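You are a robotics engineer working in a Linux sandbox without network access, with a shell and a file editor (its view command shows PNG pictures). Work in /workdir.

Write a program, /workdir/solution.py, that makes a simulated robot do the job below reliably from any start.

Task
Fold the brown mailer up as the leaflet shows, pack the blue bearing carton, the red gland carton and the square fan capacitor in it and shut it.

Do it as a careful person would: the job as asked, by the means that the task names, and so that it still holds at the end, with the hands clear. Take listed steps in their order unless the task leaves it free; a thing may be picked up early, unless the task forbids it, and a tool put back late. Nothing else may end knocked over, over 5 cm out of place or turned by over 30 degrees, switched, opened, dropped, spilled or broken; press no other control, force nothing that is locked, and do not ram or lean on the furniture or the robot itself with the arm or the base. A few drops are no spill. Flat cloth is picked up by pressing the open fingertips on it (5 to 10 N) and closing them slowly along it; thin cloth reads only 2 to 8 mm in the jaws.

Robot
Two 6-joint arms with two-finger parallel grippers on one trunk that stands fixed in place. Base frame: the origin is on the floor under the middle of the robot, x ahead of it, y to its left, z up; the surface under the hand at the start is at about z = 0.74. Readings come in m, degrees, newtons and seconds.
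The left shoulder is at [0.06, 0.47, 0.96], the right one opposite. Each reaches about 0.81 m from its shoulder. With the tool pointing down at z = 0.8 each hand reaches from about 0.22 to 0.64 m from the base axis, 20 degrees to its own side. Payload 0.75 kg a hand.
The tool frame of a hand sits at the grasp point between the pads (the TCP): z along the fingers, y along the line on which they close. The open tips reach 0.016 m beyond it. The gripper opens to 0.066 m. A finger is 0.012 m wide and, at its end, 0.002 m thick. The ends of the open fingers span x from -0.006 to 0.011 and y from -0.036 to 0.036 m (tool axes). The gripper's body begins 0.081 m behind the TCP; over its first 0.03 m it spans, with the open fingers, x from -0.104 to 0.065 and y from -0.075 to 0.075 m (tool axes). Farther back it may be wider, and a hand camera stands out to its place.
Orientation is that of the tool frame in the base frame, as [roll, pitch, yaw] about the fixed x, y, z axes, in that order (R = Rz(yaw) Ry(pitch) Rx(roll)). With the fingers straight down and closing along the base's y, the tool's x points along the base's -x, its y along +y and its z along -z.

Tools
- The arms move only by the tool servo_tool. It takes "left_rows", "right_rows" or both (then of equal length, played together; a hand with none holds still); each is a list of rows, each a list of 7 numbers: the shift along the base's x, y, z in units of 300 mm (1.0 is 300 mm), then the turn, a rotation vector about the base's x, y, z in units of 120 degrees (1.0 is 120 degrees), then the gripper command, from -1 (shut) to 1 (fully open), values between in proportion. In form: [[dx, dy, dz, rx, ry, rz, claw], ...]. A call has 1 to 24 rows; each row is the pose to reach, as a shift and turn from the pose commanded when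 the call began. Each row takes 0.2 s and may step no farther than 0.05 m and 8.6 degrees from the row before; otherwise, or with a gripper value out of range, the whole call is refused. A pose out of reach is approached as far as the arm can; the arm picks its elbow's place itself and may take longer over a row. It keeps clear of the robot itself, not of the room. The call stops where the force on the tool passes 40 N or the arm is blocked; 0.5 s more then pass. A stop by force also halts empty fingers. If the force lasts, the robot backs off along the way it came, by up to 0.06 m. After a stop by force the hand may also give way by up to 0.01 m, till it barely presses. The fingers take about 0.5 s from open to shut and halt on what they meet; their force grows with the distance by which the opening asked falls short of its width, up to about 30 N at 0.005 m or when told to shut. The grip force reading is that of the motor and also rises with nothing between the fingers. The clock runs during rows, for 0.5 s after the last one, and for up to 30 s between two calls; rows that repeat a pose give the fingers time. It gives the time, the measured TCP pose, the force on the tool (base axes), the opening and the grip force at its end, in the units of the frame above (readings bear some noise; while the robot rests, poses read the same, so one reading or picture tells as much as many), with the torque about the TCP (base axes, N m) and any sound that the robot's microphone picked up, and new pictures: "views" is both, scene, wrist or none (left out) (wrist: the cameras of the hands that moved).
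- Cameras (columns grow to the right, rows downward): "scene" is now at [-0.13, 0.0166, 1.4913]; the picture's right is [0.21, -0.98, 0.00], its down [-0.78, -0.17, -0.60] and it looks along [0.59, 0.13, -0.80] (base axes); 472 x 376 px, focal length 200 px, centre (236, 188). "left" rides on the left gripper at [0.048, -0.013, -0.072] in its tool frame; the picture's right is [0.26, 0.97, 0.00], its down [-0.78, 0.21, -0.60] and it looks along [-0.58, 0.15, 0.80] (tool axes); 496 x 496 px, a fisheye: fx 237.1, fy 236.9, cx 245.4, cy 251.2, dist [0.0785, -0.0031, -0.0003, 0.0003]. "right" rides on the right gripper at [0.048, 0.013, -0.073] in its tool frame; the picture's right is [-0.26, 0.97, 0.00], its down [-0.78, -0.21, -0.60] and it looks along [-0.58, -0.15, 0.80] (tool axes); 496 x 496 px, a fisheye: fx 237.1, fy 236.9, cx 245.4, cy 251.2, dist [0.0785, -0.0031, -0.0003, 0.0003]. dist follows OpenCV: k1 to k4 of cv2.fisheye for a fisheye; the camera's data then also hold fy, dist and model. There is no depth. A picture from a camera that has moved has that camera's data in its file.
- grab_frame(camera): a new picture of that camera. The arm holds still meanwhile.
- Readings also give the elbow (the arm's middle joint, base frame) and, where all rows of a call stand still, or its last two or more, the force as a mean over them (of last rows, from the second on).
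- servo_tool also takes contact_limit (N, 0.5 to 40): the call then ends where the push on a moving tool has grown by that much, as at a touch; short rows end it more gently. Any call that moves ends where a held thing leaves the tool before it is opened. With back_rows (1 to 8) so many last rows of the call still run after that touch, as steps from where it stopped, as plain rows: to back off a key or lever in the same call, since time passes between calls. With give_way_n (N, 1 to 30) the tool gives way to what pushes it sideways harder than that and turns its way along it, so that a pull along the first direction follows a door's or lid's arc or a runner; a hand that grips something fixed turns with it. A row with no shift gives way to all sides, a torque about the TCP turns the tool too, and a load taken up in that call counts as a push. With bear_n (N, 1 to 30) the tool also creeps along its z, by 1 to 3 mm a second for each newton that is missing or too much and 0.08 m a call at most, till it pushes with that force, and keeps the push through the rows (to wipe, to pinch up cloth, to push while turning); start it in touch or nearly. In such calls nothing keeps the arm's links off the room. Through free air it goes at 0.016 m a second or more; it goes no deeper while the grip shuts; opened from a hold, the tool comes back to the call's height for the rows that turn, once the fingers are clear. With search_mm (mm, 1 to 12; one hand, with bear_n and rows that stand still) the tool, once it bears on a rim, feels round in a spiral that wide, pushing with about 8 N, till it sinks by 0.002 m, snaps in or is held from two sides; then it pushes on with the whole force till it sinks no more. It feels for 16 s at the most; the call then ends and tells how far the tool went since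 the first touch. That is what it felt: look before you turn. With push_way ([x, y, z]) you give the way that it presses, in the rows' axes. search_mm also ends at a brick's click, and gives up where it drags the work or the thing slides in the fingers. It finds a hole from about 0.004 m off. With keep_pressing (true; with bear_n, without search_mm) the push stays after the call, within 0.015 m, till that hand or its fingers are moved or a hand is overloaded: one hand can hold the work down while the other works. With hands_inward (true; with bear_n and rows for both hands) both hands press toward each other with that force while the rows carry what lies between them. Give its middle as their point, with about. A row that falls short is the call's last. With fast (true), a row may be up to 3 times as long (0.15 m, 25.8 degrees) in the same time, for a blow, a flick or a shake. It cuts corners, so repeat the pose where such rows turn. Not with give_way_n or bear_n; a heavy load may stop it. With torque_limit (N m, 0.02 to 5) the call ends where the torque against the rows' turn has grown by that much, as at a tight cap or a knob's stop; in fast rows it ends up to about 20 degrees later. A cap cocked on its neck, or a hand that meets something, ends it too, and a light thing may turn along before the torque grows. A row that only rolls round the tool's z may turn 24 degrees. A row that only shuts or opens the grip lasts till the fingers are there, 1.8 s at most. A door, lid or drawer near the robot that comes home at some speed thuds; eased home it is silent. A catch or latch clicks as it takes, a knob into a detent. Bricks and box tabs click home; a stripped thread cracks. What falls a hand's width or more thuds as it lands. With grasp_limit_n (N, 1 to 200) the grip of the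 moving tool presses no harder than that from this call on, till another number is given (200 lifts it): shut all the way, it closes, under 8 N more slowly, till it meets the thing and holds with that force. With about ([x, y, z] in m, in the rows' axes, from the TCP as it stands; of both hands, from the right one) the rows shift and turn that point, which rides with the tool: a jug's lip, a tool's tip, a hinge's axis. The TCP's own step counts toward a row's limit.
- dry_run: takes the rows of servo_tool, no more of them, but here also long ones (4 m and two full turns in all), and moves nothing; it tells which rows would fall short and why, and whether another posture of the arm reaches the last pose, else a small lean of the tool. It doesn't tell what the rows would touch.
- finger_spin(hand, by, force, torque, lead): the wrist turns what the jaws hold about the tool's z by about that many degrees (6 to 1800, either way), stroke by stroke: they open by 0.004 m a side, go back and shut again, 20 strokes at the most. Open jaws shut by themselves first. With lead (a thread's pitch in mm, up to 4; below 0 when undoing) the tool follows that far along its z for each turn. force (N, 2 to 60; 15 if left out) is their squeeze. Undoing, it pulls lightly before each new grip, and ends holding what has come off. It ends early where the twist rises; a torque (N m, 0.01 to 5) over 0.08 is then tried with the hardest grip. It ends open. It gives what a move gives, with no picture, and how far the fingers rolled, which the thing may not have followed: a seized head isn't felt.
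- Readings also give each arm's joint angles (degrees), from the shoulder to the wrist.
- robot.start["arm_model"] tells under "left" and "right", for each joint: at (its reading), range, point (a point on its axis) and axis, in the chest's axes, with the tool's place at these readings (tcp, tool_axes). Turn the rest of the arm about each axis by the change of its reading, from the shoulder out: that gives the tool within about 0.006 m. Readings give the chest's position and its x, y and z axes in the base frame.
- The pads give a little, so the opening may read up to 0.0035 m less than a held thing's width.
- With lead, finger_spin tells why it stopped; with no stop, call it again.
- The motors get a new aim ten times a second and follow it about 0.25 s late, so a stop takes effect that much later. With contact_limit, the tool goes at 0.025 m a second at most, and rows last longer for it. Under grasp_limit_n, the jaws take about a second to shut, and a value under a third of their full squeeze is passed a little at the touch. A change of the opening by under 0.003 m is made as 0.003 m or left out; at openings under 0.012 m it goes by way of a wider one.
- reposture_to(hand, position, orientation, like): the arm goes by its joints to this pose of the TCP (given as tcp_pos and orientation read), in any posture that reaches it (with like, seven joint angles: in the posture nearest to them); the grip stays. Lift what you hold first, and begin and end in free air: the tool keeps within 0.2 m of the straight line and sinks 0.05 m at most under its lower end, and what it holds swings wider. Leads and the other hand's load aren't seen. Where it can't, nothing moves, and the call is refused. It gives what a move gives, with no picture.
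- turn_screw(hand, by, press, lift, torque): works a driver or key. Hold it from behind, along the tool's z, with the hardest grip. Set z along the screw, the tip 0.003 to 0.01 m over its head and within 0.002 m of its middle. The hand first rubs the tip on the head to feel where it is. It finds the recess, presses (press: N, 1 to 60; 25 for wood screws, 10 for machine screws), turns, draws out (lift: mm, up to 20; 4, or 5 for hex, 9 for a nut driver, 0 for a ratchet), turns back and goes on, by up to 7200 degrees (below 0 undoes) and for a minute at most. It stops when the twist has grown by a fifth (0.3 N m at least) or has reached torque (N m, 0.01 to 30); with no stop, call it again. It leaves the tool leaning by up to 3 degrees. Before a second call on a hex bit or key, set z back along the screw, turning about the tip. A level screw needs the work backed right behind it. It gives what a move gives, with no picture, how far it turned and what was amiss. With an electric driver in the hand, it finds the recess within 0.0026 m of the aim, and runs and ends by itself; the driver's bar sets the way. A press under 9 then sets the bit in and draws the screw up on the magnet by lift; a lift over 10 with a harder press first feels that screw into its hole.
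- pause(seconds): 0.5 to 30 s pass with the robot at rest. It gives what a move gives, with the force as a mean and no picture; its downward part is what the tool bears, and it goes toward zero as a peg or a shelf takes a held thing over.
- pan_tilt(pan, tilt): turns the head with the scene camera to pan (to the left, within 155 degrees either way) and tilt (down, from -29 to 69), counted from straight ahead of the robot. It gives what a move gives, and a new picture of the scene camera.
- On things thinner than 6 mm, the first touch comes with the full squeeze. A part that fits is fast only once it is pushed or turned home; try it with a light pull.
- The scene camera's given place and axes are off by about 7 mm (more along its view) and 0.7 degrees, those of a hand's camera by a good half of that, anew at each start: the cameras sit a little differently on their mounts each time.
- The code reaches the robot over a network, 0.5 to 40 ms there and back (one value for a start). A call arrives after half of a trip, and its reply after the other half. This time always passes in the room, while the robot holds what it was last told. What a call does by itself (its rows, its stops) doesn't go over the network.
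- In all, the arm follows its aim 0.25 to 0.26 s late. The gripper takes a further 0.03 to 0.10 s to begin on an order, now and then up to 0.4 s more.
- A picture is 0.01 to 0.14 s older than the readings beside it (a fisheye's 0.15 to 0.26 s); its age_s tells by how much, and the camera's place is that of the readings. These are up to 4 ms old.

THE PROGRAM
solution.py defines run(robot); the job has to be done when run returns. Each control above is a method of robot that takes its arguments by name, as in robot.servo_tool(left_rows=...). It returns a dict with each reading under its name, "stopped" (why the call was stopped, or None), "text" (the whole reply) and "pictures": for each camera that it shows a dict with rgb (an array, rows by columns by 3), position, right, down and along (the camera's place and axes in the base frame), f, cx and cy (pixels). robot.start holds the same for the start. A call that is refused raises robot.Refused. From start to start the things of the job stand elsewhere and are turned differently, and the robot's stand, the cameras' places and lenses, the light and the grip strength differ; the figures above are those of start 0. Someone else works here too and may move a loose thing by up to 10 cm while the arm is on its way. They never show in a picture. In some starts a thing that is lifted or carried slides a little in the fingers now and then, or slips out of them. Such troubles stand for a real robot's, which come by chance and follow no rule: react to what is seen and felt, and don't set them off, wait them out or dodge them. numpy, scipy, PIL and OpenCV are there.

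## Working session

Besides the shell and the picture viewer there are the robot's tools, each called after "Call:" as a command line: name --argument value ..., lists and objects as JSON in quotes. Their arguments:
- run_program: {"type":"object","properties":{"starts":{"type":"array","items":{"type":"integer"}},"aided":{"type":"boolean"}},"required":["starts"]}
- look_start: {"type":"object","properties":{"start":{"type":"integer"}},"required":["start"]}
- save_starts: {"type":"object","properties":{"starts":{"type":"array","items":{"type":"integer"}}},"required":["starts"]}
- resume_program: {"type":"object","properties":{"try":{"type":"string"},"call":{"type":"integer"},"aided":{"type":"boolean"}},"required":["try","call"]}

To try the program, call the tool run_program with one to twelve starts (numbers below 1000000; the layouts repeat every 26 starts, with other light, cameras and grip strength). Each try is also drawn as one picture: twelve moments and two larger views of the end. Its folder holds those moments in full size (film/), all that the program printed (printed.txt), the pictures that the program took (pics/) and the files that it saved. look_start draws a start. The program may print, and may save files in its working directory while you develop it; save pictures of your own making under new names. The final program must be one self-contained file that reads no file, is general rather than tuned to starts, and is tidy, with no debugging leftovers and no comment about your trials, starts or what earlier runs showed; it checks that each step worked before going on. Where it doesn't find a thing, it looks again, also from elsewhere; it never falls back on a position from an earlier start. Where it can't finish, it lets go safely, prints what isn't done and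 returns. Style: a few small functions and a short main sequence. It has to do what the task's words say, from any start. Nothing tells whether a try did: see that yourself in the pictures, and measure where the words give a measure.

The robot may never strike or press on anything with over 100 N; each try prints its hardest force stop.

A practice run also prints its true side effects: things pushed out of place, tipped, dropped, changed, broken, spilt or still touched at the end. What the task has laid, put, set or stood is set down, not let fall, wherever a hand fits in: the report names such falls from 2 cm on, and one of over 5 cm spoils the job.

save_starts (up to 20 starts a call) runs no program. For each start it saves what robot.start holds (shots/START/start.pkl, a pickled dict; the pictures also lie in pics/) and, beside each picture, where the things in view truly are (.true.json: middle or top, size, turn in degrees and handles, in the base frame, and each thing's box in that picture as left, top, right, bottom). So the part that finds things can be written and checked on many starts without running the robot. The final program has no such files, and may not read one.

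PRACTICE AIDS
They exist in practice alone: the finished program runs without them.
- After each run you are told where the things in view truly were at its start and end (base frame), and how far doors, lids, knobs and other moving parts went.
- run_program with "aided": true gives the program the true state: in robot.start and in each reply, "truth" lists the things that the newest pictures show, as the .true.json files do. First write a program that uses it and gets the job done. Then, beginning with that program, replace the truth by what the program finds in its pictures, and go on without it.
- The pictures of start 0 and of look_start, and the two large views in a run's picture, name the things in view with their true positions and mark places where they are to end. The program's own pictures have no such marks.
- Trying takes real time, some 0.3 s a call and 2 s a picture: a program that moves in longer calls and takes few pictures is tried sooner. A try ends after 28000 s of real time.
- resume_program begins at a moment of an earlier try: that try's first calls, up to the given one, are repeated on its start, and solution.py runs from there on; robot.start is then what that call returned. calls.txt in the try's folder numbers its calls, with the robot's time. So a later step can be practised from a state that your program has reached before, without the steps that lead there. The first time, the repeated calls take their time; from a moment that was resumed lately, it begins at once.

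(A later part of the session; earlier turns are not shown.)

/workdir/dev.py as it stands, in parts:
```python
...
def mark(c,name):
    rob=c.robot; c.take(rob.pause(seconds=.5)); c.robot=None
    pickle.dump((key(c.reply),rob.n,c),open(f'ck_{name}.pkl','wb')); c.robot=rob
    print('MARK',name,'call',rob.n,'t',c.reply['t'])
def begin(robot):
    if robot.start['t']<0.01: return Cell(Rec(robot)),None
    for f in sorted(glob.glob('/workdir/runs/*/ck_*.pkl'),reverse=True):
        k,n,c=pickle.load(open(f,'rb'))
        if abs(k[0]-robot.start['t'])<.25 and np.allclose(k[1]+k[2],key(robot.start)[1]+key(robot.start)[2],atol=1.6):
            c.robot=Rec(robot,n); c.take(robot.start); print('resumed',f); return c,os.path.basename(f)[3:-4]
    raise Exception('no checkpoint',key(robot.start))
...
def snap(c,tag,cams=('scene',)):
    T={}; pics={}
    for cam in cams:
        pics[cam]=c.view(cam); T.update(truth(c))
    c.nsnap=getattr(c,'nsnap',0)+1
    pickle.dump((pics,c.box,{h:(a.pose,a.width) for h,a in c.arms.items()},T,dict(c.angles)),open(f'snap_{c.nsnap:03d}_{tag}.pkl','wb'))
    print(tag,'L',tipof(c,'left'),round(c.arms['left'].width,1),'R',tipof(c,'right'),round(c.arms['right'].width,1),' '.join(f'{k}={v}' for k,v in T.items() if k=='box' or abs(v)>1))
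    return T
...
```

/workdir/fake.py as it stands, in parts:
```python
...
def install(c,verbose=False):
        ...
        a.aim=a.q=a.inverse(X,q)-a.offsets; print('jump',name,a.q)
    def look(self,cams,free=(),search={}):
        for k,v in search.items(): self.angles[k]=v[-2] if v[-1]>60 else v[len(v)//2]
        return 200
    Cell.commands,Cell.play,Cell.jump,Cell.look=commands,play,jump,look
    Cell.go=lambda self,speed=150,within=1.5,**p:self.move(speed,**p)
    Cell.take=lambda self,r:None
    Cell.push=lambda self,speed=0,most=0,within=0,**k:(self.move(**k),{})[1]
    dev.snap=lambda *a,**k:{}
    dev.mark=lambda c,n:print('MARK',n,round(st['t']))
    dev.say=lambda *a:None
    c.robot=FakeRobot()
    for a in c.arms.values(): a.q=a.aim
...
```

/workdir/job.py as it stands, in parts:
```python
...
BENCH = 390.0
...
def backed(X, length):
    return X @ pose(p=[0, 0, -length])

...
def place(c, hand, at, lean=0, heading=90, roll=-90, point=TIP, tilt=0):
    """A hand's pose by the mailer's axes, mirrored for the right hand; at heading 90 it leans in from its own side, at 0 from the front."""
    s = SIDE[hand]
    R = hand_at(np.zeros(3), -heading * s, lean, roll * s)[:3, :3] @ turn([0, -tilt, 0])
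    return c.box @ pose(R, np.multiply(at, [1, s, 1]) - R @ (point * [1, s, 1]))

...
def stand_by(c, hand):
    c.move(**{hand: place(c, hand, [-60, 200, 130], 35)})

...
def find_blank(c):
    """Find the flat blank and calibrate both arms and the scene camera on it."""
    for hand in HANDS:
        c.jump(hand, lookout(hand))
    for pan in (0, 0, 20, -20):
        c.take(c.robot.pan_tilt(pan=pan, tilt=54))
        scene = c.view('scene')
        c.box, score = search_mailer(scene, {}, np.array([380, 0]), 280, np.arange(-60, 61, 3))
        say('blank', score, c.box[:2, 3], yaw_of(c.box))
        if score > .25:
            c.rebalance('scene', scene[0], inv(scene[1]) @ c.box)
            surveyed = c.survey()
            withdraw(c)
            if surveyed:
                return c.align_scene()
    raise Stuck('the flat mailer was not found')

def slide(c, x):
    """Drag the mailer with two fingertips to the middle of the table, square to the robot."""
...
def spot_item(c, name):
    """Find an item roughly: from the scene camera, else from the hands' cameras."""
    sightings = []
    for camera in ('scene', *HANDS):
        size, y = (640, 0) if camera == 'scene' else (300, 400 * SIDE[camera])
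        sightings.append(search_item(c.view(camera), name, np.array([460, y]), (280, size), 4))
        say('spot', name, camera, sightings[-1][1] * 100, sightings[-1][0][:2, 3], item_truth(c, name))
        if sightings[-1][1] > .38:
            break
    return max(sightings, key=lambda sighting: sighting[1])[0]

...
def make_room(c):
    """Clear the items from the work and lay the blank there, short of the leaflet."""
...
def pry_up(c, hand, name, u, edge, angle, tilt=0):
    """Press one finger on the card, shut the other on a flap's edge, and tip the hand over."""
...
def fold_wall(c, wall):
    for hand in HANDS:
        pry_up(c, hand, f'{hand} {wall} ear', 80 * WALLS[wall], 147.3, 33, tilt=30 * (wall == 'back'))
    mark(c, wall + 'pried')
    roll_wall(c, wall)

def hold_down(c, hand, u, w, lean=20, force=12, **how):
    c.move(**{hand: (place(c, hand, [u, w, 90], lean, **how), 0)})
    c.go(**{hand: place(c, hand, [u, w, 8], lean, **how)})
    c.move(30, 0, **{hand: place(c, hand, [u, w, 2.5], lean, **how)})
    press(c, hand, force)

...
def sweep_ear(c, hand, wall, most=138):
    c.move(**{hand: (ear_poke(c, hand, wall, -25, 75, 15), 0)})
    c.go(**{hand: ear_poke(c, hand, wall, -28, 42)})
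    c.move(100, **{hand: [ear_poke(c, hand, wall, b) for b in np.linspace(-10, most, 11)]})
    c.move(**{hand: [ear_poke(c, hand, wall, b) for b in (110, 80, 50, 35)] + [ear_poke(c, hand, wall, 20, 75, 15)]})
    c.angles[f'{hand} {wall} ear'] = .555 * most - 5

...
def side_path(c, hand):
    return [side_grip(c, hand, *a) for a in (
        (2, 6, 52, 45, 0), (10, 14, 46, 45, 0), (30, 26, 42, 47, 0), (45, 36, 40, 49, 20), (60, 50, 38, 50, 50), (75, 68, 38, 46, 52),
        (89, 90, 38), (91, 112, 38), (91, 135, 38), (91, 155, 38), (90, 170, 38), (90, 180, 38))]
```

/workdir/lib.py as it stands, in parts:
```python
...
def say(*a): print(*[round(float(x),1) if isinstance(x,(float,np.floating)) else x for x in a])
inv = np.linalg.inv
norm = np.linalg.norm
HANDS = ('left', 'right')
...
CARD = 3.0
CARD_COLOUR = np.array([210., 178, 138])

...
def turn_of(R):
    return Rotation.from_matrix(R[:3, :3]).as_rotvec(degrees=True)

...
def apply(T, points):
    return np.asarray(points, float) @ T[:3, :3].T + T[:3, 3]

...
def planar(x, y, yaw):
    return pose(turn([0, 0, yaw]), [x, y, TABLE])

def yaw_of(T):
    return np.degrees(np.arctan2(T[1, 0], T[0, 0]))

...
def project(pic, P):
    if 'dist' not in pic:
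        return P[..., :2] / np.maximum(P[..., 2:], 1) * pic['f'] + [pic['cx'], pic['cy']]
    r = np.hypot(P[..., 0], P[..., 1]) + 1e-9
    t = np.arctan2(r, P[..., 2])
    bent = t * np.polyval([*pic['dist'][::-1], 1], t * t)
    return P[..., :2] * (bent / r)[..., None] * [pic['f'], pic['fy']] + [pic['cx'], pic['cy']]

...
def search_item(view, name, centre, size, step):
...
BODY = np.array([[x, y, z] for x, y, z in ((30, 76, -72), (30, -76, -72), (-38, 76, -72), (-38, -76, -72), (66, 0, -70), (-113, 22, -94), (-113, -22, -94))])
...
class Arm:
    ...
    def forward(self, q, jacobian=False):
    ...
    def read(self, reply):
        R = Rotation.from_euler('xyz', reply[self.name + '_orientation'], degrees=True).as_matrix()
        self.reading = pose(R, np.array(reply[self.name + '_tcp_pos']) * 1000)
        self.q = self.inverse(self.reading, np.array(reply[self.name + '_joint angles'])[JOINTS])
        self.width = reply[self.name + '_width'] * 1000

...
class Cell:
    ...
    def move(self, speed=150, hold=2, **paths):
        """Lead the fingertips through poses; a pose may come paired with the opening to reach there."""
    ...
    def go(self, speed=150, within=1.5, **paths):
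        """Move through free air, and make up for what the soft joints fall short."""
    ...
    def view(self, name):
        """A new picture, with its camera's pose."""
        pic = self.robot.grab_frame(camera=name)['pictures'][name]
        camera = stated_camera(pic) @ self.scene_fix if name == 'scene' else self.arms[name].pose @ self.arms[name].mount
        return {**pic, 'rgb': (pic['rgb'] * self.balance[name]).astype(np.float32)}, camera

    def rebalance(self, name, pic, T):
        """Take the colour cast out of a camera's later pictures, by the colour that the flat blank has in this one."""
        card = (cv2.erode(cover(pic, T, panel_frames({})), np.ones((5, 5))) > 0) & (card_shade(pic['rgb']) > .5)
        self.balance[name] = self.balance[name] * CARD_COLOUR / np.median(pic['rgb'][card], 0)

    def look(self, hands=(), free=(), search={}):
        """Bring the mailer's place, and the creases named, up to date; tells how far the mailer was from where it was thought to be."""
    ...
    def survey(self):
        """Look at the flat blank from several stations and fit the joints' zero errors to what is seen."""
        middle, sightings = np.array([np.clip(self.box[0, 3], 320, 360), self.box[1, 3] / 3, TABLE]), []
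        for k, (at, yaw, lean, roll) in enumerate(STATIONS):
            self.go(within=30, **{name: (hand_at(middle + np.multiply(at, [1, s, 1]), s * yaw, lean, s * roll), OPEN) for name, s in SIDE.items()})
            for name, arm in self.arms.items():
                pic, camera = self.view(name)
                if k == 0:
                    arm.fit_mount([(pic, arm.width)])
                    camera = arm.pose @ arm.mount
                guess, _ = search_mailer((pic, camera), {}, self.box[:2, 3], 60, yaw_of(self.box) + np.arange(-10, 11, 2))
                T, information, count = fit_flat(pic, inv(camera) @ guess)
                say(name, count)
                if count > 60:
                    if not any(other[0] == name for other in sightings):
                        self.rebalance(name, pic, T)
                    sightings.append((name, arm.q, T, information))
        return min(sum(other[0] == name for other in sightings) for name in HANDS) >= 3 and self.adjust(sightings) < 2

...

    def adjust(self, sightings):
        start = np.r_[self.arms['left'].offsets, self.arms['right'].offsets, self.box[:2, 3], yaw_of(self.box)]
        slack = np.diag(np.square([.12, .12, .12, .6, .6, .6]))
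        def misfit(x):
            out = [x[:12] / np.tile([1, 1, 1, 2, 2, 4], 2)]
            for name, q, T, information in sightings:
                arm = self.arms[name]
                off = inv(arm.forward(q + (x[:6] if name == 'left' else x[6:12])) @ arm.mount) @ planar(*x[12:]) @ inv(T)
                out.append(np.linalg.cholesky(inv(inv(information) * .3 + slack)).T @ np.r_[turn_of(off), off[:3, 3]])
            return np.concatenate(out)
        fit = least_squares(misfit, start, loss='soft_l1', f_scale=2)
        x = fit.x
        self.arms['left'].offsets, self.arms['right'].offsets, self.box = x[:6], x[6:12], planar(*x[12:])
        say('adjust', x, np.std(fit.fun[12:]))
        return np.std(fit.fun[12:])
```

Call:
run_program --starts '[25]' --aided true

```text
start 25: the program ran to its end; ended at 133 s after 122 calls; force stops 0; side effects: none; picture: runs/027_start25/film.png
truly, at the start (base frame, m): brown mailer middle [0.243, 0.058, 0.741], turned -94.0 degrees; blue bearing carton middle [0.4, 0.296, 0.748], turned 110.0 degrees; brown mailer inside top [0.247, 0.058, 0.743], turned -94.0 degrees; red gland carton middle [0.571, 0.367, 0.749], turned 108.0 degrees; square fan capacitor middle [0.488, -0.165, 0.748], turned -101.0 degrees; brown mailer right back ear middle [0.321, -0.068, 0.741], turned to 0.0 degrees (shut 90.0, open 0.0); brown mailer right outer wall middle [0.234, -0.072, 0.741], turned to -0.0 degrees (shut 90.0, open 0.0); brown mailer right wall top middle [0.231, -0.107, 0.741], turned to 0.0 degrees (shut 90.0, open 0.0); brown mailer back wall middle [0.331, 0.052, 0.741], turned to -0.0 degrees (shut 90.0, open 0.0); brown mailer right inner wall middle [0.229, -0.141, 0.741], turned to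 0.0 degrees (shut 90.0, open 0.0); brown mailer right lid wing middle [0.409, -0.064, 0.741], turned to 0.0 degrees (shut 90.0, open 0.0); brown mailer right front ear middle [0.148, -0.056, 0.741], turned to -0.0 degrees (shut 90.0, open 0.0); brown mailer left inner wall middle [0.256, 0.257, 0.741], turned to 0.0 degrees (shut 90.0, open 0.0); brown mailer lid middle [0.417, 0.046, 0.741], turned to -0.0 degrees (shut 90.0, open 0.0); brown mailer front wall middle [0.155, 0.064, 0.741], turned to -0.0 degrees (shut 90.0, open 0.0); brown mailer left wall top middle [0.254, 0.222, 0.741], turned to 0.0 degrees (shut 90.0, open 0.0)
truly, at the end (base frame, m): brown mailer middle [0.307, -0.001, 0.742], turned -88.0 degrees; blue bearing carton middle [0.398, 0.44, 0.748], turned 112.0 degrees; brown mailer inside top [0.311, 0.0, 0.743], turned -88.0 degrees; red gland carton middle [0.571, 0.367, 0.749], turned 108.0 degrees; square fan capacitor middle [0.488, -0.165, 0.748], turned -101.0 degrees; brown mailer left back ear middle [0.39, 0.122, 0.742], turned to 0.2 degrees (shut 90.0, open 0.0); brown mailer right back ear middle [0.397, -0.118, 0.742], turned to 0.0 degrees (shut 90.0, open 0.0); brown mailer right outer wall middle [0.311, -0.131, 0.742], turned to -0.1 degrees (shut 90.0, open 0.0); brown mailer left outer wall middle [0.303, 0.129, 0.742], turned to 0.0 degrees (shut 90.0, open 0.0); brown mailer right wall top middle [0.312, -0.165, 0.742], turned to 0.6 degrees (shut 90.0, open 0.0); brown mailer left wall top middle [0.302, 0.164, 0.742], turned to 0.0 degrees (shut 90.0, open 0.0); brown mailer right inner wall middle [0.313, -0.2, 0.742], turned to -0.0 degrees (shut 90.0, open 0.0); brown mailer left inner wall middle [0.301, 0.198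, 0.742], turned to 0.0 degrees (shut 90.0, open 0.0); brown mailer left lid wing middle [0.479, 0.115, 0.742], turned to 0.0 degrees (shut 90.0, open 0.0); brown mailer right lid wing middle [0.485, -0.106, 0.742], turned to 0.0 degrees (shut 90.0, open 0.0); brown mailer back wall middle [0.395, 0.002, 0.742], turned to 0.0 degrees (shut 90.0, open 0.0)
truly, parts that move: brown mailer right back ear turns from 90 (shut) to 0 (open) degrees: 0 at the start, 0 to 0 on the way, 0 at the end; brown mailer right outer wall turns from 90 (shut) to 0 (open) degrees: -0 at the start, -0.1 to -0 on the way, -0.1 at the end; brown mailer right wall top turns from 90 (shut) to 0 (open) degrees: 0 at the start, 0 to 0.6 on the way, 0.6 at the end; brown mailer back wall turns from 90 (shut) to 0 (open) degrees: -0 at the start, -0 to -0 on the way, 0 at the end; brown mailer right inner wall turns from 90 (shut) to 0 (open) degrees: 0 at the start, 0 to 0 on the way, -0 at the end; brown mailer right lid wing turns from 90 (shut) to 0 (open) degrees: 0 at the start, 0 to 0 on the way, 0 at the end; brown mailer right front ear turns from 90 (shut) to 0 (open) degrees: -0 at the start, -0 to -0 on the way, -0 at the end; brown mailer left inner wall turns from 90 (shut) to 0 (open) degrees: 0 at the start, 0 to 0 on the way, 0 at the end
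blank 0.4 [224.  52.] -3.0
left 158
right 145
left 158
right 213
left 196
right 237
left 63
right 229
left 96
right 80
left 137
right 23
adjust [  0.1  -1.7   3.4  -1.5  -3.4   1.2  -0.2   0.7  -1.1   2.5   0.5  -1.9 241.7  67.1  -4. ] 6.6
blank 0.5 [228.  52.] -3.0
left 185
right 150
left 163
right 201
left 192
right 232
left 151
right 216
left 103
right 73
left 149
right 135
adjust [  0.3  -0.    0.4  -1.6  -1.9   0.9  -1.1   0.3  -0.5   2.4   0.4  -2.3 247.   61.4  -4.4] 1.3
look n 0 moved 0.1 [246.9  61.4  -4.4] err [ 3.9  3.4 -0.4] 
spot square fan capacitor scene 40.9 [520. 640.] [ 488. -165.  748. -101.    0.]
spot blue bearing carton scene 42.8 [404. 304.] [400. 296. 748. 110.   0.]
spot red gland carton scene 43.8 [568. 376.] [571. 367. 749. 108.   0.]
close blue bearing carton 88.5 [404. 298.] 20.0 [400. 296. 748. 110.   0.]
item L [139.4 254.6  77.8] 66.0 R [ 124.7 -514.5  224.1] 66.0 box=([0.243, 0.058, 0.741], -4.0, 0)
pick blue bearing carton 84.8 [404. 298.] 17.5 [400. 296. 748. 110.   0.]
down [0.6 0.1 4. ]
grip 45.5
close blue bearing carton 87.4 [402.2 442.3] 22.5 [398. 440. 748. 112.   0.]
item L [124.  390.2  74. ] 65.7 R [ 125.3 -515.2  227.5] 66.0 box=([0.243, 0.058, 0.741], -4.0, 0)
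MARK parked call 84 t 96.0
look n 0 moved 0.1 [247.   61.3  -4.4] err [ 4.   3.3 -0.4] 
look l r n 223 moved 2.8 [248.5  61.7  -5.2] err [ 5.5  3.7 -1.2] 
look l r n 386 moved 8.9 [312.3   2.1   1.3] err [ 5.3  3.1 -0.7] 
left 215
right 261
left 240
right 249
left 232
right 235
left 185
right 206
left 127
right 127
left 140
right 170
adjust [  0.5  -0.2   0.5  -1.6  -1.7   1.2  -0.8   0.2  -0.6   1.9   0.7  -1.  309.8   1.6   1.3] 0.6
look l r n 444 moved 0.6 [310.1   2.    1.3] err [ 3.1  3.  -0.7] 
MARK slid call 122 t 133.3
```

```bash
cd /workdir && python3 - <<'E'
s=open('lib.py').read()
a=s.index("    def adjust(self"); 
s=s[:a]+'''    def adjust(self, sightings):
        """Fit the joints' zero errors and the blank's place to the sightings, leaving out those that don't agree."""
        x = np.r_[self.arms['left'].offsets, self.arms['right'].offsets, self.box[:2, 3], yaw_of(self.box)]
        slack = np.diag(np.square([.12, .12, .12, .6, .6, .6]))
        def misfit(x):
            out = [x[:12] / np.tile([1, 1, 1, 2, 2, 4], 2)]
            for name, q, T, information in sightings:
                arm = self.arms[name]
                off = inv(arm.forward(q + (x[:6] if name == 'left' else x[6:12])) @ arm.mount) @ planar(*x[12:]) @ inv(T)
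                out.append(np.linalg.cholesky(inv(inv(information) * .3 + slack)).T @ np.r_[turn_of(off), off[:3, 3]])
            return np.concatenate(out)
        while all(sum(sighting[0] == name for sighting in sightings) >= 4 for name in HANDS):
            fit = least_squares(misfit, x, loss='soft_l1', f_scale=2)
            x, errors = fit.x, norm(fit.fun[12:].reshape(-1, 6), axis=1)
            say('adjust', x, errors)
            if errors.max() < 5:
                self.arms['left'].offsets, self.arms['right'].offsets, self.box = x[:6], x[6:12], planar(*x[12:])
                return True
            del sightings[errors.argmax()]
        return False
'''
s=s.replace("return min(sum(other[0] == name for other in sightings) for name in HANDS) >= 3 and self.adjust(sightings) < 2","return self.adjust(sightings)").replace("                say(name, count)\n","")
a=s.index("BODY = "); b=s.index("LEANS")
s=s[:a]+'''BODY = np.array([[30, 76, -72], [30, -76, -72], [-38, 76, -72], [-38, -76, -72], [66, 0, -70], [-113, 22, -94], [-113, -22, -94]])
FINGER = np.array([[[-2, 0, 16], [8, 0, 16], [8, 2, 16], [-2, 2, 16]], [[-27, 6, -50], [26, 6, -50], [26, 30, -50], [-27, 30, -50]]])
'''+s[b:]
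s=s.replace('''    def rebalance(self''','''    def bare_view(self, name):
        """A new view with the hands painted over in the table's colour."""
        pic, camera = self.view(name)
        for arm in self.arms.values():
            fingers = [(np.linspace(*FINGER, 9).reshape(-1, 3) + [0, arm.width / 2, 0]) * [1, s, 1] for s in (1, -1)]
            for part in fingers + [np.vstack([BODY, BODY - [0, 0, 60]])] * (arm.name != name):
                P = apply(inv(camera) @ arm.pose, part)
                if (P[:, 2] > .2 * norm(P, axis=1)).all():
                    hull = cv2.convexHull(project(pic, P).astype(np.int32))
                    cv2.polylines(cv2.fillConvexPoly(pic['rgb'], hull, TABLE_COLOUR), [hull], True, TABLE_COLOUR, 10)
        return pic, camera

    def rebalance(self''')
s=s.replace("CARD_COLOUR = np.array([210., 178, 138])","CARD_COLOUR = (210, 178, 138)\nTABLE_COLOUR = (97, 119, 105)")
open('lib.py','w').write(s)
s=open('job.py').read()
s=s.replace("search_item(c.view(","search_item(c.bare_view(").replace("        scene = c.view('scene')\n        hand = close_in","        scene = c.view('scene')\n        hand = close_in")
open('job.py','w').write(s)
s=open('dev.py').read()
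s=s.replace("pics[cam]=c.view(cam)","pics[cam]=(c.bare_view if tag=='item' else c.view)(cam)")
open('dev.py','w').write(s)
E
cat > solution.py <<'E'
import sys; sys.path.insert(0,'/workdir')
from job import *
def run(robot):
    c,at=begin(robot)
    if at is None:
        find_blank(c)
        make_room(c)
        mark(c,'slid')
    for hand in HANDS: stand_by(c,hand)
    for hand in HANDS: pry_up(c,hand,hand+' inner',0,229.7,45)
    mark(c,'inner')
    fold_wall(c,'back')
    slide(c,BENCH)
    mark(c,'back')
    for hand in HANDS: stand_by(c,hand)
    fold_wall(c,'front')
    mark(c,'walls')
E
python3 - <<'E'
s=open('/workdir/fake.py').read()
s=s.replace("""        return 200
""","""        return 0
""").replace("def look(self,cams,free","def look(self,cams=(),free").replace("dev.say=lambda *a:None","dev.say=lib.say=lambda *a:None")
open('/workdir/fake.py','w').write(s)
E
python3 fake.py slid -b 290,0,0; echo; python3 fake.py slid -b 390,0,0
```

```text
MARK inner 18
  pry_up:239 {'l dq': 16}
  stand_by:46 {'l dq': 16}
  pry_up:239 {'r dq': 16}
  stand_by:46 {'r dq': 16}
MARK backpried 34
jump left [  15.6   11.5  129.5 -106.3  -49.   139.8]
jump right [  17.    11.1  130.5 -109.7  -51.3  142. ]
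jump left [ 15.6  11.5 129.5  73.7  52.4 -40.2]
jump right [ 17.   11.1 130.5  70.3  50.  -38. ]
  slide:85 {'l dq': 15, 'r dq': 15}
MARK back 57
MARK frontpried 73
MARK walls 93

MARK inner 18
MARK backpried 34
jump left [  11.7   24.6  106.9 -114.8  -55.1  149.4]
jump right [  13.    24.2  107.9 -118.3  -57.4  151.6]
jump left [ 11.7  24.6 106.9  65.1  58.5 -30.6]
jump right [ 13.   24.2 107.9  61.7  56.1 -28.4]
MARK back 52
MARK frontpried 68
MARK walls 87
```

```bash
cd /workdir && python3 - <<'E'
s=open('job.py').read()
s=s.replace("(2, 6, 52, 45, 0), (10, 14, 46, 45, 0), (30, 26, 42, 47, 0)","(0, 4, 50, 45, 0), (8, 20, 44, 45, 0), (30, 30, 42, 47, 0)")
s+='''
def roll_side(c, hand):
    c.move(**{hand: (place(c, hand, [0, 245, 60], 45), 0)})
    c.go(**{hand: place(c, hand, [0, 240, 7], 45)})
    for k, p in enumerate(side_path(c, hand)):
        c.move(60, **{hand: p})
        if k not in (0, 1, 3): snap(c, str(k), ('scene', hand))
    c.move(hold=4, **{hand: (None, 0)})
    snap(c, 'shut', ('scene', hand))
'''
open('job.py','w').write(s)
E
cat >> solution.py <<'E'
    h,o='left','right'
    for hand in HANDS: stand_by(c,hand)
    hold_down(c,o,-8,60,12,14,heading=30,roll=-120)
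    for wall in ('back','front'): sweep_ear(c,h,wall)
    mark(c,'ears')
    roll_side(c,h)
    c.move(hold=2,**{h:(None,30)})
    c.move(**{h:[backed(c.arms[h].target,60),place(c,h,[-30,200,130],35)]})
    snap(c,'free',('scene',h))
E
python3 fake.py slid | tail -12
```

```text
jump right [  16.2   14.9  124.2 -112.8  -53.4  144.4]
jump left [ 14.5  12.8 127.2  73.1  52.6 -39.1]
jump right [ 16.2  14.9 124.2  67.2  52.  -35.6]
  slide:85 {'l dq': 15}
MARK back 57
MARK frontpried 72
MARK walls 92
MARK ears 107
  roll_side:342 {'l dq': 16}
  roll_side:342 {'l dq': 20}
  roll_side:342 {'hands': 23}
  run:25 {'l dq': 17}
```

Call:
resume_program --try "027_start25" --call 122 --aided true

```text
start 25: the program ran to its end; ended at 481 s after 263 calls; force stops 0; side effects: spares box is still touched; picture: runs/028_start25/film.png
truly, at the start (base frame, m): brown mailer middle [0.243, 0.058, 0.741], turned -94.0 degrees; blue bearing carton middle [0.4, 0.296, 0.748], turned 110.0 degrees; brown mailer inside top [0.247, 0.058, 0.743], turned -94.0 degrees; red gland carton middle [0.571, 0.367, 0.749], turned 108.0 degrees; square fan capacitor middle [0.488, -0.165, 0.748], turned -101.0 degrees; brown mailer right back ear middle [0.321, -0.068, 0.741], turned to 0.0 degrees (shut 90.0, open 0.0); brown mailer right outer wall middle [0.234, -0.072, 0.741], turned to -0.0 degrees (shut 90.0, open 0.0); brown mailer right wall top middle [0.231, -0.107, 0.741], turned to 0.0 degrees (shut 90.0, open 0.0); brown mailer back wall middle [0.331, 0.052, 0.741], turned to -0.0 degrees (shut 90.0, open 0.0); brown mailer right inner wall middle [0.229, -0.141, 0.741], turned to 0.0 degrees (shut 90.0, open 0.0); brown mailer right lid wing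 middle [0.409, -0.064, 0.741], turned to 0.0 degrees (shut 90.0, open 0.0); brown mailer right front ear middle [0.148, -0.056, 0.741], turned to -0.0 degrees (shut 90.0, open 0.0); brown mailer left inner wall middle [0.256, 0.257, 0.741], turned to 0.0 degrees (shut 90.0, open 0.0); brown mailer lid middle [0.417, 0.046, 0.741], turned to -0.0 degrees (shut 90.0, open 0.0); brown mailer front wall middle [0.155, 0.064, 0.741], turned to -0.0 degrees (shut 90.0, open 0.0); brown mailer left wall top middle [0.254, 0.222, 0.741], turned to 0.0 degrees (shut 90.0, open 0.0)
truly, at the end (base frame, m): brown mailer middle [0.38, -0.004, 0.741], turned -90.0 degrees; blue bearing carton middle [0.398, 0.44, 0.748], turned 112.0 degrees; brown mailer inside top [0.384, -0.004, 0.743], turned -90.0 degrees; red gland carton middle [0.571, 0.367, 0.749], turned 108.0 degrees; square fan capacitor middle [0.488, -0.165, 0.748], turned -101.0 degrees; brown mailer right outer wall middle [0.381, -0.134, 0.742], turned to 0.3 degrees (shut 90.0, open 0.0); brown mailer right front ear middle [0.315, -0.124, 0.77], turned to -4.4 degrees (shut 90.0, open 0.0); brown mailer front wall middle [0.316, -0.004, 0.772], turned to 75.0 degrees (shut 90.0, open 0.0); brown mailer right back ear middle [0.45, -0.123, 0.769], turned to -8.3 degrees (shut 90.0, open 0.0); brown mailer back wall middle [0.446, -0.003, 0.772], turned to 73.1 degrees (shut 90.0, open 0.0); brown mailer right wall top middle [0.381, -0.169, 0.742], turned to 0.3 degrees (shut 90.0, open 0.0); brown mailer left inner wall middle [0.379, 0.115, 0.817], turned to 63.9 degrees (shut 90.0, open 0.0); brown mailer left wall top middle [0.379, 0.136, 0.793], turned to 24.0 degrees (shut 90.0, open 0.0); brown mailer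 right inner wall middle [0.382, -0.202, 0.75], turned to 14.4 degrees (shut 90.0, open 0.0); brown mailer right lid wing middle [0.471, -0.113, 0.855], turned to 1.0 degrees (shut 90.0, open 0.0); brown mailer lid middle [0.471, -0.003, 0.854], turned to 0.1 degrees (shut 90.0, open 0.0)
truly, parts that move: brown mailer right back ear turns from 90 (shut) to 0 (open) degrees: 0 at the start, -41.8 to 37 on the way, -8.3 at the end; brown mailer right outer wall turns from 90 (shut) to 0 (open) degrees: -0 at the start, -1.3 to 1.1 on the way, 0.3 at the end; brown mailer right wall top turns from 90 (shut) to 0 (open) degrees: 0 at the start, 0 to 6.8 on the way, 0.3 at the end; brown mailer back wall turns from 90 (shut) to 0 (open) degrees: -0 at the start, -0.1 to 149.7 on the way, 73.1 at the end; brown mailer right inner wall turns from 90 (shut) to 0 (open) degrees: 0 at the start, 0 to 39.7 on the way, 14.4 at the end; brown mailer right lid wing turns from 90 (shut) to 0 (open) degrees: 0 at the start, 0 to 3.9 on the way, 1 at the end; brown mailer right front ear turns from 90 (shut) to 0 (open) degrees: -0 at the start, -38.1 to 44.2 on the way, -4.4 at the end; brown mailer left inner wall turns from 90 (shut) to 0 (open) degrees: 0 at the start, 0 to 110.9 on the way, 63.9 at the end
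E=-8.3 front=150.5
look l r n 278 moved 2.2 [382.6  -2.8   0.1] err [1.6 2.2 0.1] Linner=20/16.4 Rinner=20/14.4
free L [-57.9 157.   95.8] 24.1 R [ -58.3 -160.9   90.9] 24.1 box=([0.381, -0.005, 0.741], 0.0, 0) RfrontE=-4.3 LfrontE=-3.8 Rinner=14.4 Linner=16.4 LbackE=-5.0 RbackE=-8.3 Lwing=1.3
MARK walls call 323 t 414.4
MARK ears call 344 t 450.8
2 L [ -0.6 180.   76. ] 0.0 R [ -6.4 -58.6   4. ] 0.0 box=([0.381, -0.005, 0.741], 0.0, 0) Linner=32.9 Ltop=9.6 RfrontE=-4.3 front=77.8 RbackE=-8.3 Louter=25.7 back=73.9 LbackE=67.6 LfrontE=70.3
4 L [ -0.6 135.9  80.5] 49.8 R [ -6.4 -58.6   4. ] 0.0 box=([0.381, -0.005, 0.741], 0.0, 0) Linner=30.0 Ltop=8.2 Louter=66.1 RfrontE=-4.3 LbackE=80.1 LfrontE=81.4 front=74.9 RbackE=-8.3 back=71.8 Lwing=1.2
5 L [ -0.6 100.3  75.7] 53.1 R [ -6.4 -58.6   4. ] 0.0 box=([0.381, -0.005, 0.741], 0.0, 0) Ltop=7.9 Linner=29.8 Louter=90.0 LfrontE=89.5 LbackE=89.5 RfrontE=-4.3 front=74.9 Lwing=1.2 RbackE=-8.3 back=71.8
6 L [-1.  80.3 58.9] 53.1 R [ -6.4 -58.6   4. ] 0.0 box=([0.381, -0.005, 0.741], 0.0, 0) Ltop=39.3 Linner=43.9 Louter=94.3 LfrontE=106.1 LbackE=103.6 RfrontE=-4.3 front=75.0 RbackE=-8.3 back=71.9
7 L [-1.1 78.6 50.7] 44.6 R [ -6.4 -58.6   4. ] 0.0 box=([0.381, -0.005, 0.741], 0.0, 0) Ltop=49.8 Linner=63.7 Louter=91.0 LfrontE=96.2 LbackE=97.4 RfrontE=-4.3 front=75.0 RbackE=-8.3 back=72.0
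8 L [ 0.3 80.  44.4] 36.3 R [ -6.4 -58.6   4. ] 0.0 box=([0.381, -0.005, 0.741], 0.0, 0) Ltop=40.3 Linner=91.5 Louter=92.6 LfrontE=99.4 LbackE=98.8 RfrontE=-4.3 front=75.1 RbackE=-8.3 back=72.2
9 L [ 0.4 84.  42.8] 30.0 R [ -6.2 -58.6   4. ] 0.0 box=([0.381, -0.005, 0.741], 0.0, 0) Ltop=33.8 Linner=105.9 Louter=91.1 LfrontE=94.0 LbackE=93.9 RfrontE=-4.3 front=75.0 RbackE=-8.3 back=72.2
10 L [ 0.7 86.7 43.1] 27.4 R [ -6.2 -58.6   4. ] 0.0 box=([0.381, -0.005, 0.741], 0.0, 0) Ltop=32.4 Linner=109.8 Louter=89.3 LfrontE=89.3 LbackE=89.2 RfrontE=-4.3 front=74.9 RbackE=-8.3 back=72.4
11 L [ 0.7 87.6 43.6] 26.4 R [ -6.2 -58.6   4. ] 0.0 box=([0.381, -0.005, 0.741], 0.0, 0) Ltop=31.8 Linner=110.4 Louter=89.3 LfrontE=89.3 LbackE=89.2 RfrontE=-4.3 front=75.0 RbackE=-8.3 back=72.6
shut L [ 0.8 87.8 43.6] 26.1 R [ -6.2 -58.5   4. ] 0.0 box=([0.381, -0.005, 0.741], 0.0, 0) Ltop=31.7 Linner=110.9 Louter=89.3 LfrontE=89.3 LbackE=89.3 RfrontE=-4.3 front=75.0 RbackE=-8.3 back=72.9
free L [-31.9 200.5 134. ] 29.7 R [ -6.6 -57.8   4.2] 0.0 box=([0.38, -0.004, 0.741], 0.0, 0) RfrontE=-4.4 front=75.0 RbackE=-8.3 back=73.1 Linner=63.9 Ltop=24.0 Rinner=14.4
```

```bash
cd /workdir; head -48 runs/028_start25/printed.txt | cut -c1-210; ls runs/028_start25/*.pkl | tail -12 | head -1; python3 show.py 028 "[13,14,15,17,20,21]" 4 420 ""
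```

```text
resumed /workdir/runs/027_start25/ck_slid.pkl
look l n 128 moved 2.7 [308.2   1.    0.9] err [ 1.2  2.  -1.1] 
shut 64.0 [  0.7 165.5   3.1] [  0.9 229.5   1.2]
tipped 61.7 [  1.4 164.8   5.2] [  1.6 210.5  46.6] [-3.1, 13.3, 21.9]
look r n 115 moved 2.6 [309.1   2.5   1.4] err [ 2.1  2.5 -0.6] Linner=20/16.5
shut 64.0 [  2.2 165.5   3.6] [  2.  229.5   1.7]
tipped 61.7 [  1.3 165.7   4.2] [  0.8 211.5  45.4] [-1.1, -11.8, 20.9]
MARK inner call 158 t 187.4
look l n 94 moved 1.5 [309.3   1.4   1.2] err [ 3.3  3.4 -0.8] Linner=20/16.5 Rinner=20/14.5
shut 61.7 [80.  86.2  3.8] [ 78.7 147.8   1.5]
tipped 58.1 [79.8 86.2  5.3] [ 77.8 136.8  33.8] [-0.8, 13.2, 22.3]
look r n 93 moved 3.1 [308.2  -0.7   1.6] err [ 1.2  2.3 -0.4] Linner=20/16.5 Rinner=20/14.5
shut 60.7 [80.7 86.1  3.9] [ 79.4 146.7   1.3]
tipped 56.8 [79.2 87.5  4.6] [ 78.1 136.9  32.6] [0.8, -12.0, 18.9]
MARK backpried call 195 t 239.3
look l r n 388 moved 3.9 [310.4   2.2   1.8] err [ 2.4  2.2 -0.2] Linner=20/16.5 Rinner=20/14.5
fork L [ 99.1 112.8  18.8] 15.8 R [  99.8 -108.8   21.1] 16.5 box=([0.313, -0.009, 0.752], 1.0, 4) RbackE=27.6 LbackE=26.4 Linner=16.5
pinch L [100.  102.4  10.2] 8.9 R [ 102.  -101.9    9.6] 11.6 box=([0.314, -0.017, 0.748], 2.0, 4) LbackE=28.2 RbackE=36.8 Rwing=3.9 Lwing=2.7 Louter=3.7 Linner=16.5
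{'left': array([-2.2, -0.2, -9.2]), 'right': array([-1.2,  1. ,  1.3])}
press L [ 21.9 103.3  31.7] 3.6 R [  20.9 -104.2   21.2] 6.3 box=([0.302, -0.015, 0.742], 4.0, 0) LbackE=-31.7 RbackE=-41.8 Rwing=1.2 Linner=16.5 Lwing=1.4 Rinner=14.5 back=149.4
look l r n 333 moved 20.5 [310.8 -16.7   0.7] err [ 1.8 -4.7 -0.3] Linner=20/16.4 Rinner=20/14.4
free L [ 57.1 187.2  80.2] 24.1 R [  63.4 -146.1   80.4] 24.4 box=([0.309, -0.012, 0.742], 1.0, 0) Rwing=1.2 RbackE=-8.2 Lwing=1.3 LbackE=-4.9 Linner=16.4 Rinner=14.4
look l r n 58 moved 11.1 [311.6  -5.8   0.8] err [ 2.6  6.2 -0.2] Linner=20/16.4 Rinner=20/14.4
look l r n 201 moved 9.2 [383.1  -5.6  -0.2] err [ 3.1  1.4 -0.2] Linner=20/16.4 Rinner=20/14.4 back=82/78.1
MARK back call 249 t 312.0
look l n 103 moved 1.3 [383.   -4.8  -0.5] err [ 3.   2.2 -0.5] Linner=20/16.4 Rinner=20/14.4
shut 63.0 [-77.2  83.5   3.9] [-76.9 146.5   2.3]
tipped 59.7 [-76.6  82.9   5. ] [-76.8 134.3  35.5] [-3.4, 13.8, 19.4]
look r n 66 moved 1.4 [382.9  -5.7  -0.1] err [ 2.9  1.3 -0.1] Linner=20/16.4 Rinner=20/14.4
shut 61.4 [-80.8  84.8   3.6] [-80.7 146.1   2. ]
tipped 58.4 [-80.9  84.5   4. ] [-80.9 134.9  33.5] [-7.2, -18.0, 23.1]
MARK frontpried call 289 t 367.2
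look l r n 322 moved 3.1 [384.6  -3.5   0.1] err [3.6 1.5 0.1] Linner=20/16.4 Rinner=20/14.4 LfrontE=18/14.7
fork L [-99.5 106.   21.2] 16.2 R [ -96.9 -109.6   20.5] 16.2 box=([0.384, -0.003, 0.748], 0.0, 6) RfrontE=23.3 LfrontE=27.8 Rinner=14.4 Linner=16.4 RbackE=-8.2 LbackE=-5.0
pinch L [-99.9  98.6   8.1] 2.0 R [ -97.7 -101.     8.5] 2.6 box=([0.385, -0.005, 0.743], 0.0, 1) RfrontE=44.2 LfrontE=43.7 Router=1.1 Rinner=14.4 Linner=16.4 RbackE=-8.3 LbackE=-5.0
{'left': array([ 0.9,  3.4, -3.8]), 'right': array([-0.7, -1.2, -3.9])}
press L [-20.9  99.3  26.9] 2.6 R [ -19.2 -101.5   27. ] 2.6 box=([0.383, -0.004, 0.741], 2.0, 0) RfrontE=-37.7 LfrontE=-37.2 LbackE=-5.0 Rinner=14.4 Linner=16.4 RbackE=-8.3 front=150.5
look l r n 278 moved 2.2 [382.6  -2.8   0.1] err [1.6 2.2 0.1] Linner=20/16.4 Rinner=20/14.4
free L [-57.9 157.   95.8] 24.1 R [ -58.3 -160.9   90.9] 24.1 box=([0.381, -0.005, 0.741], 0.0, 0) RfrontE=-4.3 LfrontE=-3.8 Rinner=14.4 Linner=16.4 LbackE=-5.0 RbackE=-8.3 Lwing=1.3
MARK walls call 323 t 414.4
MARK ears call 344 t 450.8
2 L [ -0.6 180.   76. ] 0.0 R [ -6.4 -58.6   4. ] 0.0 box=([0.381, -0.005, 0.741], 0.0, 0) Linner=32.9 Ltop=9.6 RfrontE=-4.3 front=77.8 RbackE=-8.3 Louter=25.7 back=73.9 LbackE=67.6 LfrontE=70.3
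4 L [ -0.6 135.9  80.5] 49.8 R [ -6.4 -58.6   4. ] 0.0 box=([0.381, -0.005, 0.741], 0.0, 0) Linner=30.0 Ltop=8.2 Louter=66.1 RfrontE=-4.3 LbackE=80.1 LfrontE=81.4 front=74.9 RbackE=-8.3 back=71.8 Lwing=1.2
5 L [ -0.6 100.3  75.7] 53.1 R [ -6.4 -58.6   4. ] 0.0 box=([0.381, -0.005, 0.741], 0.0, 0) Ltop=7.9 Linner=29.8 Louter=90.0 LfrontE=89.5 LbackE=89.5 RfrontE=-4.3 front=74.9 Lwing=1.2 RbackE=-8.3 back=71.8
6 L [-1.  80.3 58.9] 53.1 R [ -6.4 -58.6   4. ] 0.0 box=([0.381, -0.005, 0.741], 0.0, 0) Ltop=39.3 Linner=43.9 Louter=94.3 LfrontE=106.1 LbackE=103.6 RfrontE=-4.3 front=75.0 RbackE=-8.3 back=71.9
7 L [-1.1 78.6 50.7] 44.6 R [ -6.4 -58.6   4. ] 0.0 box=([0.381, -0.005, 0.741], 0.0, 0) Ltop=49.8 Linner=63.7 Louter=91.0 LfrontE=96.2 LbackE=97.4 RfrontE=-4.3 front=75.0 RbackE=-8.3 back=72.0
8 L [ 0.3 80.  44.4] 36.3 R [ -6.4 -58.6   4. ] 0.0 box=([0.381, -0.005, 0.741], 0.0, 0) Ltop=40.3 Linner=91.5 Louter=92.6 LfrontE=99.4 LbackE=98.8 RfrontE=-4.3 front=75.1 RbackE=-8.3 back=72.2
9 L [ 0.4 84.  42.8] 30.0 R [ -6.2 -58.6   4. ] 0.0 box=([0.381, -0.005, 0.741], 0.0, 0) Ltop=33.8 Linner=105.9 Louter=91.1 LfrontE=94.0 LbackE=93.9 RfrontE=-4.3 front=75.0 RbackE=-8.3 back=72.2
runs/028_start25/snap_010_free.pkl
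```

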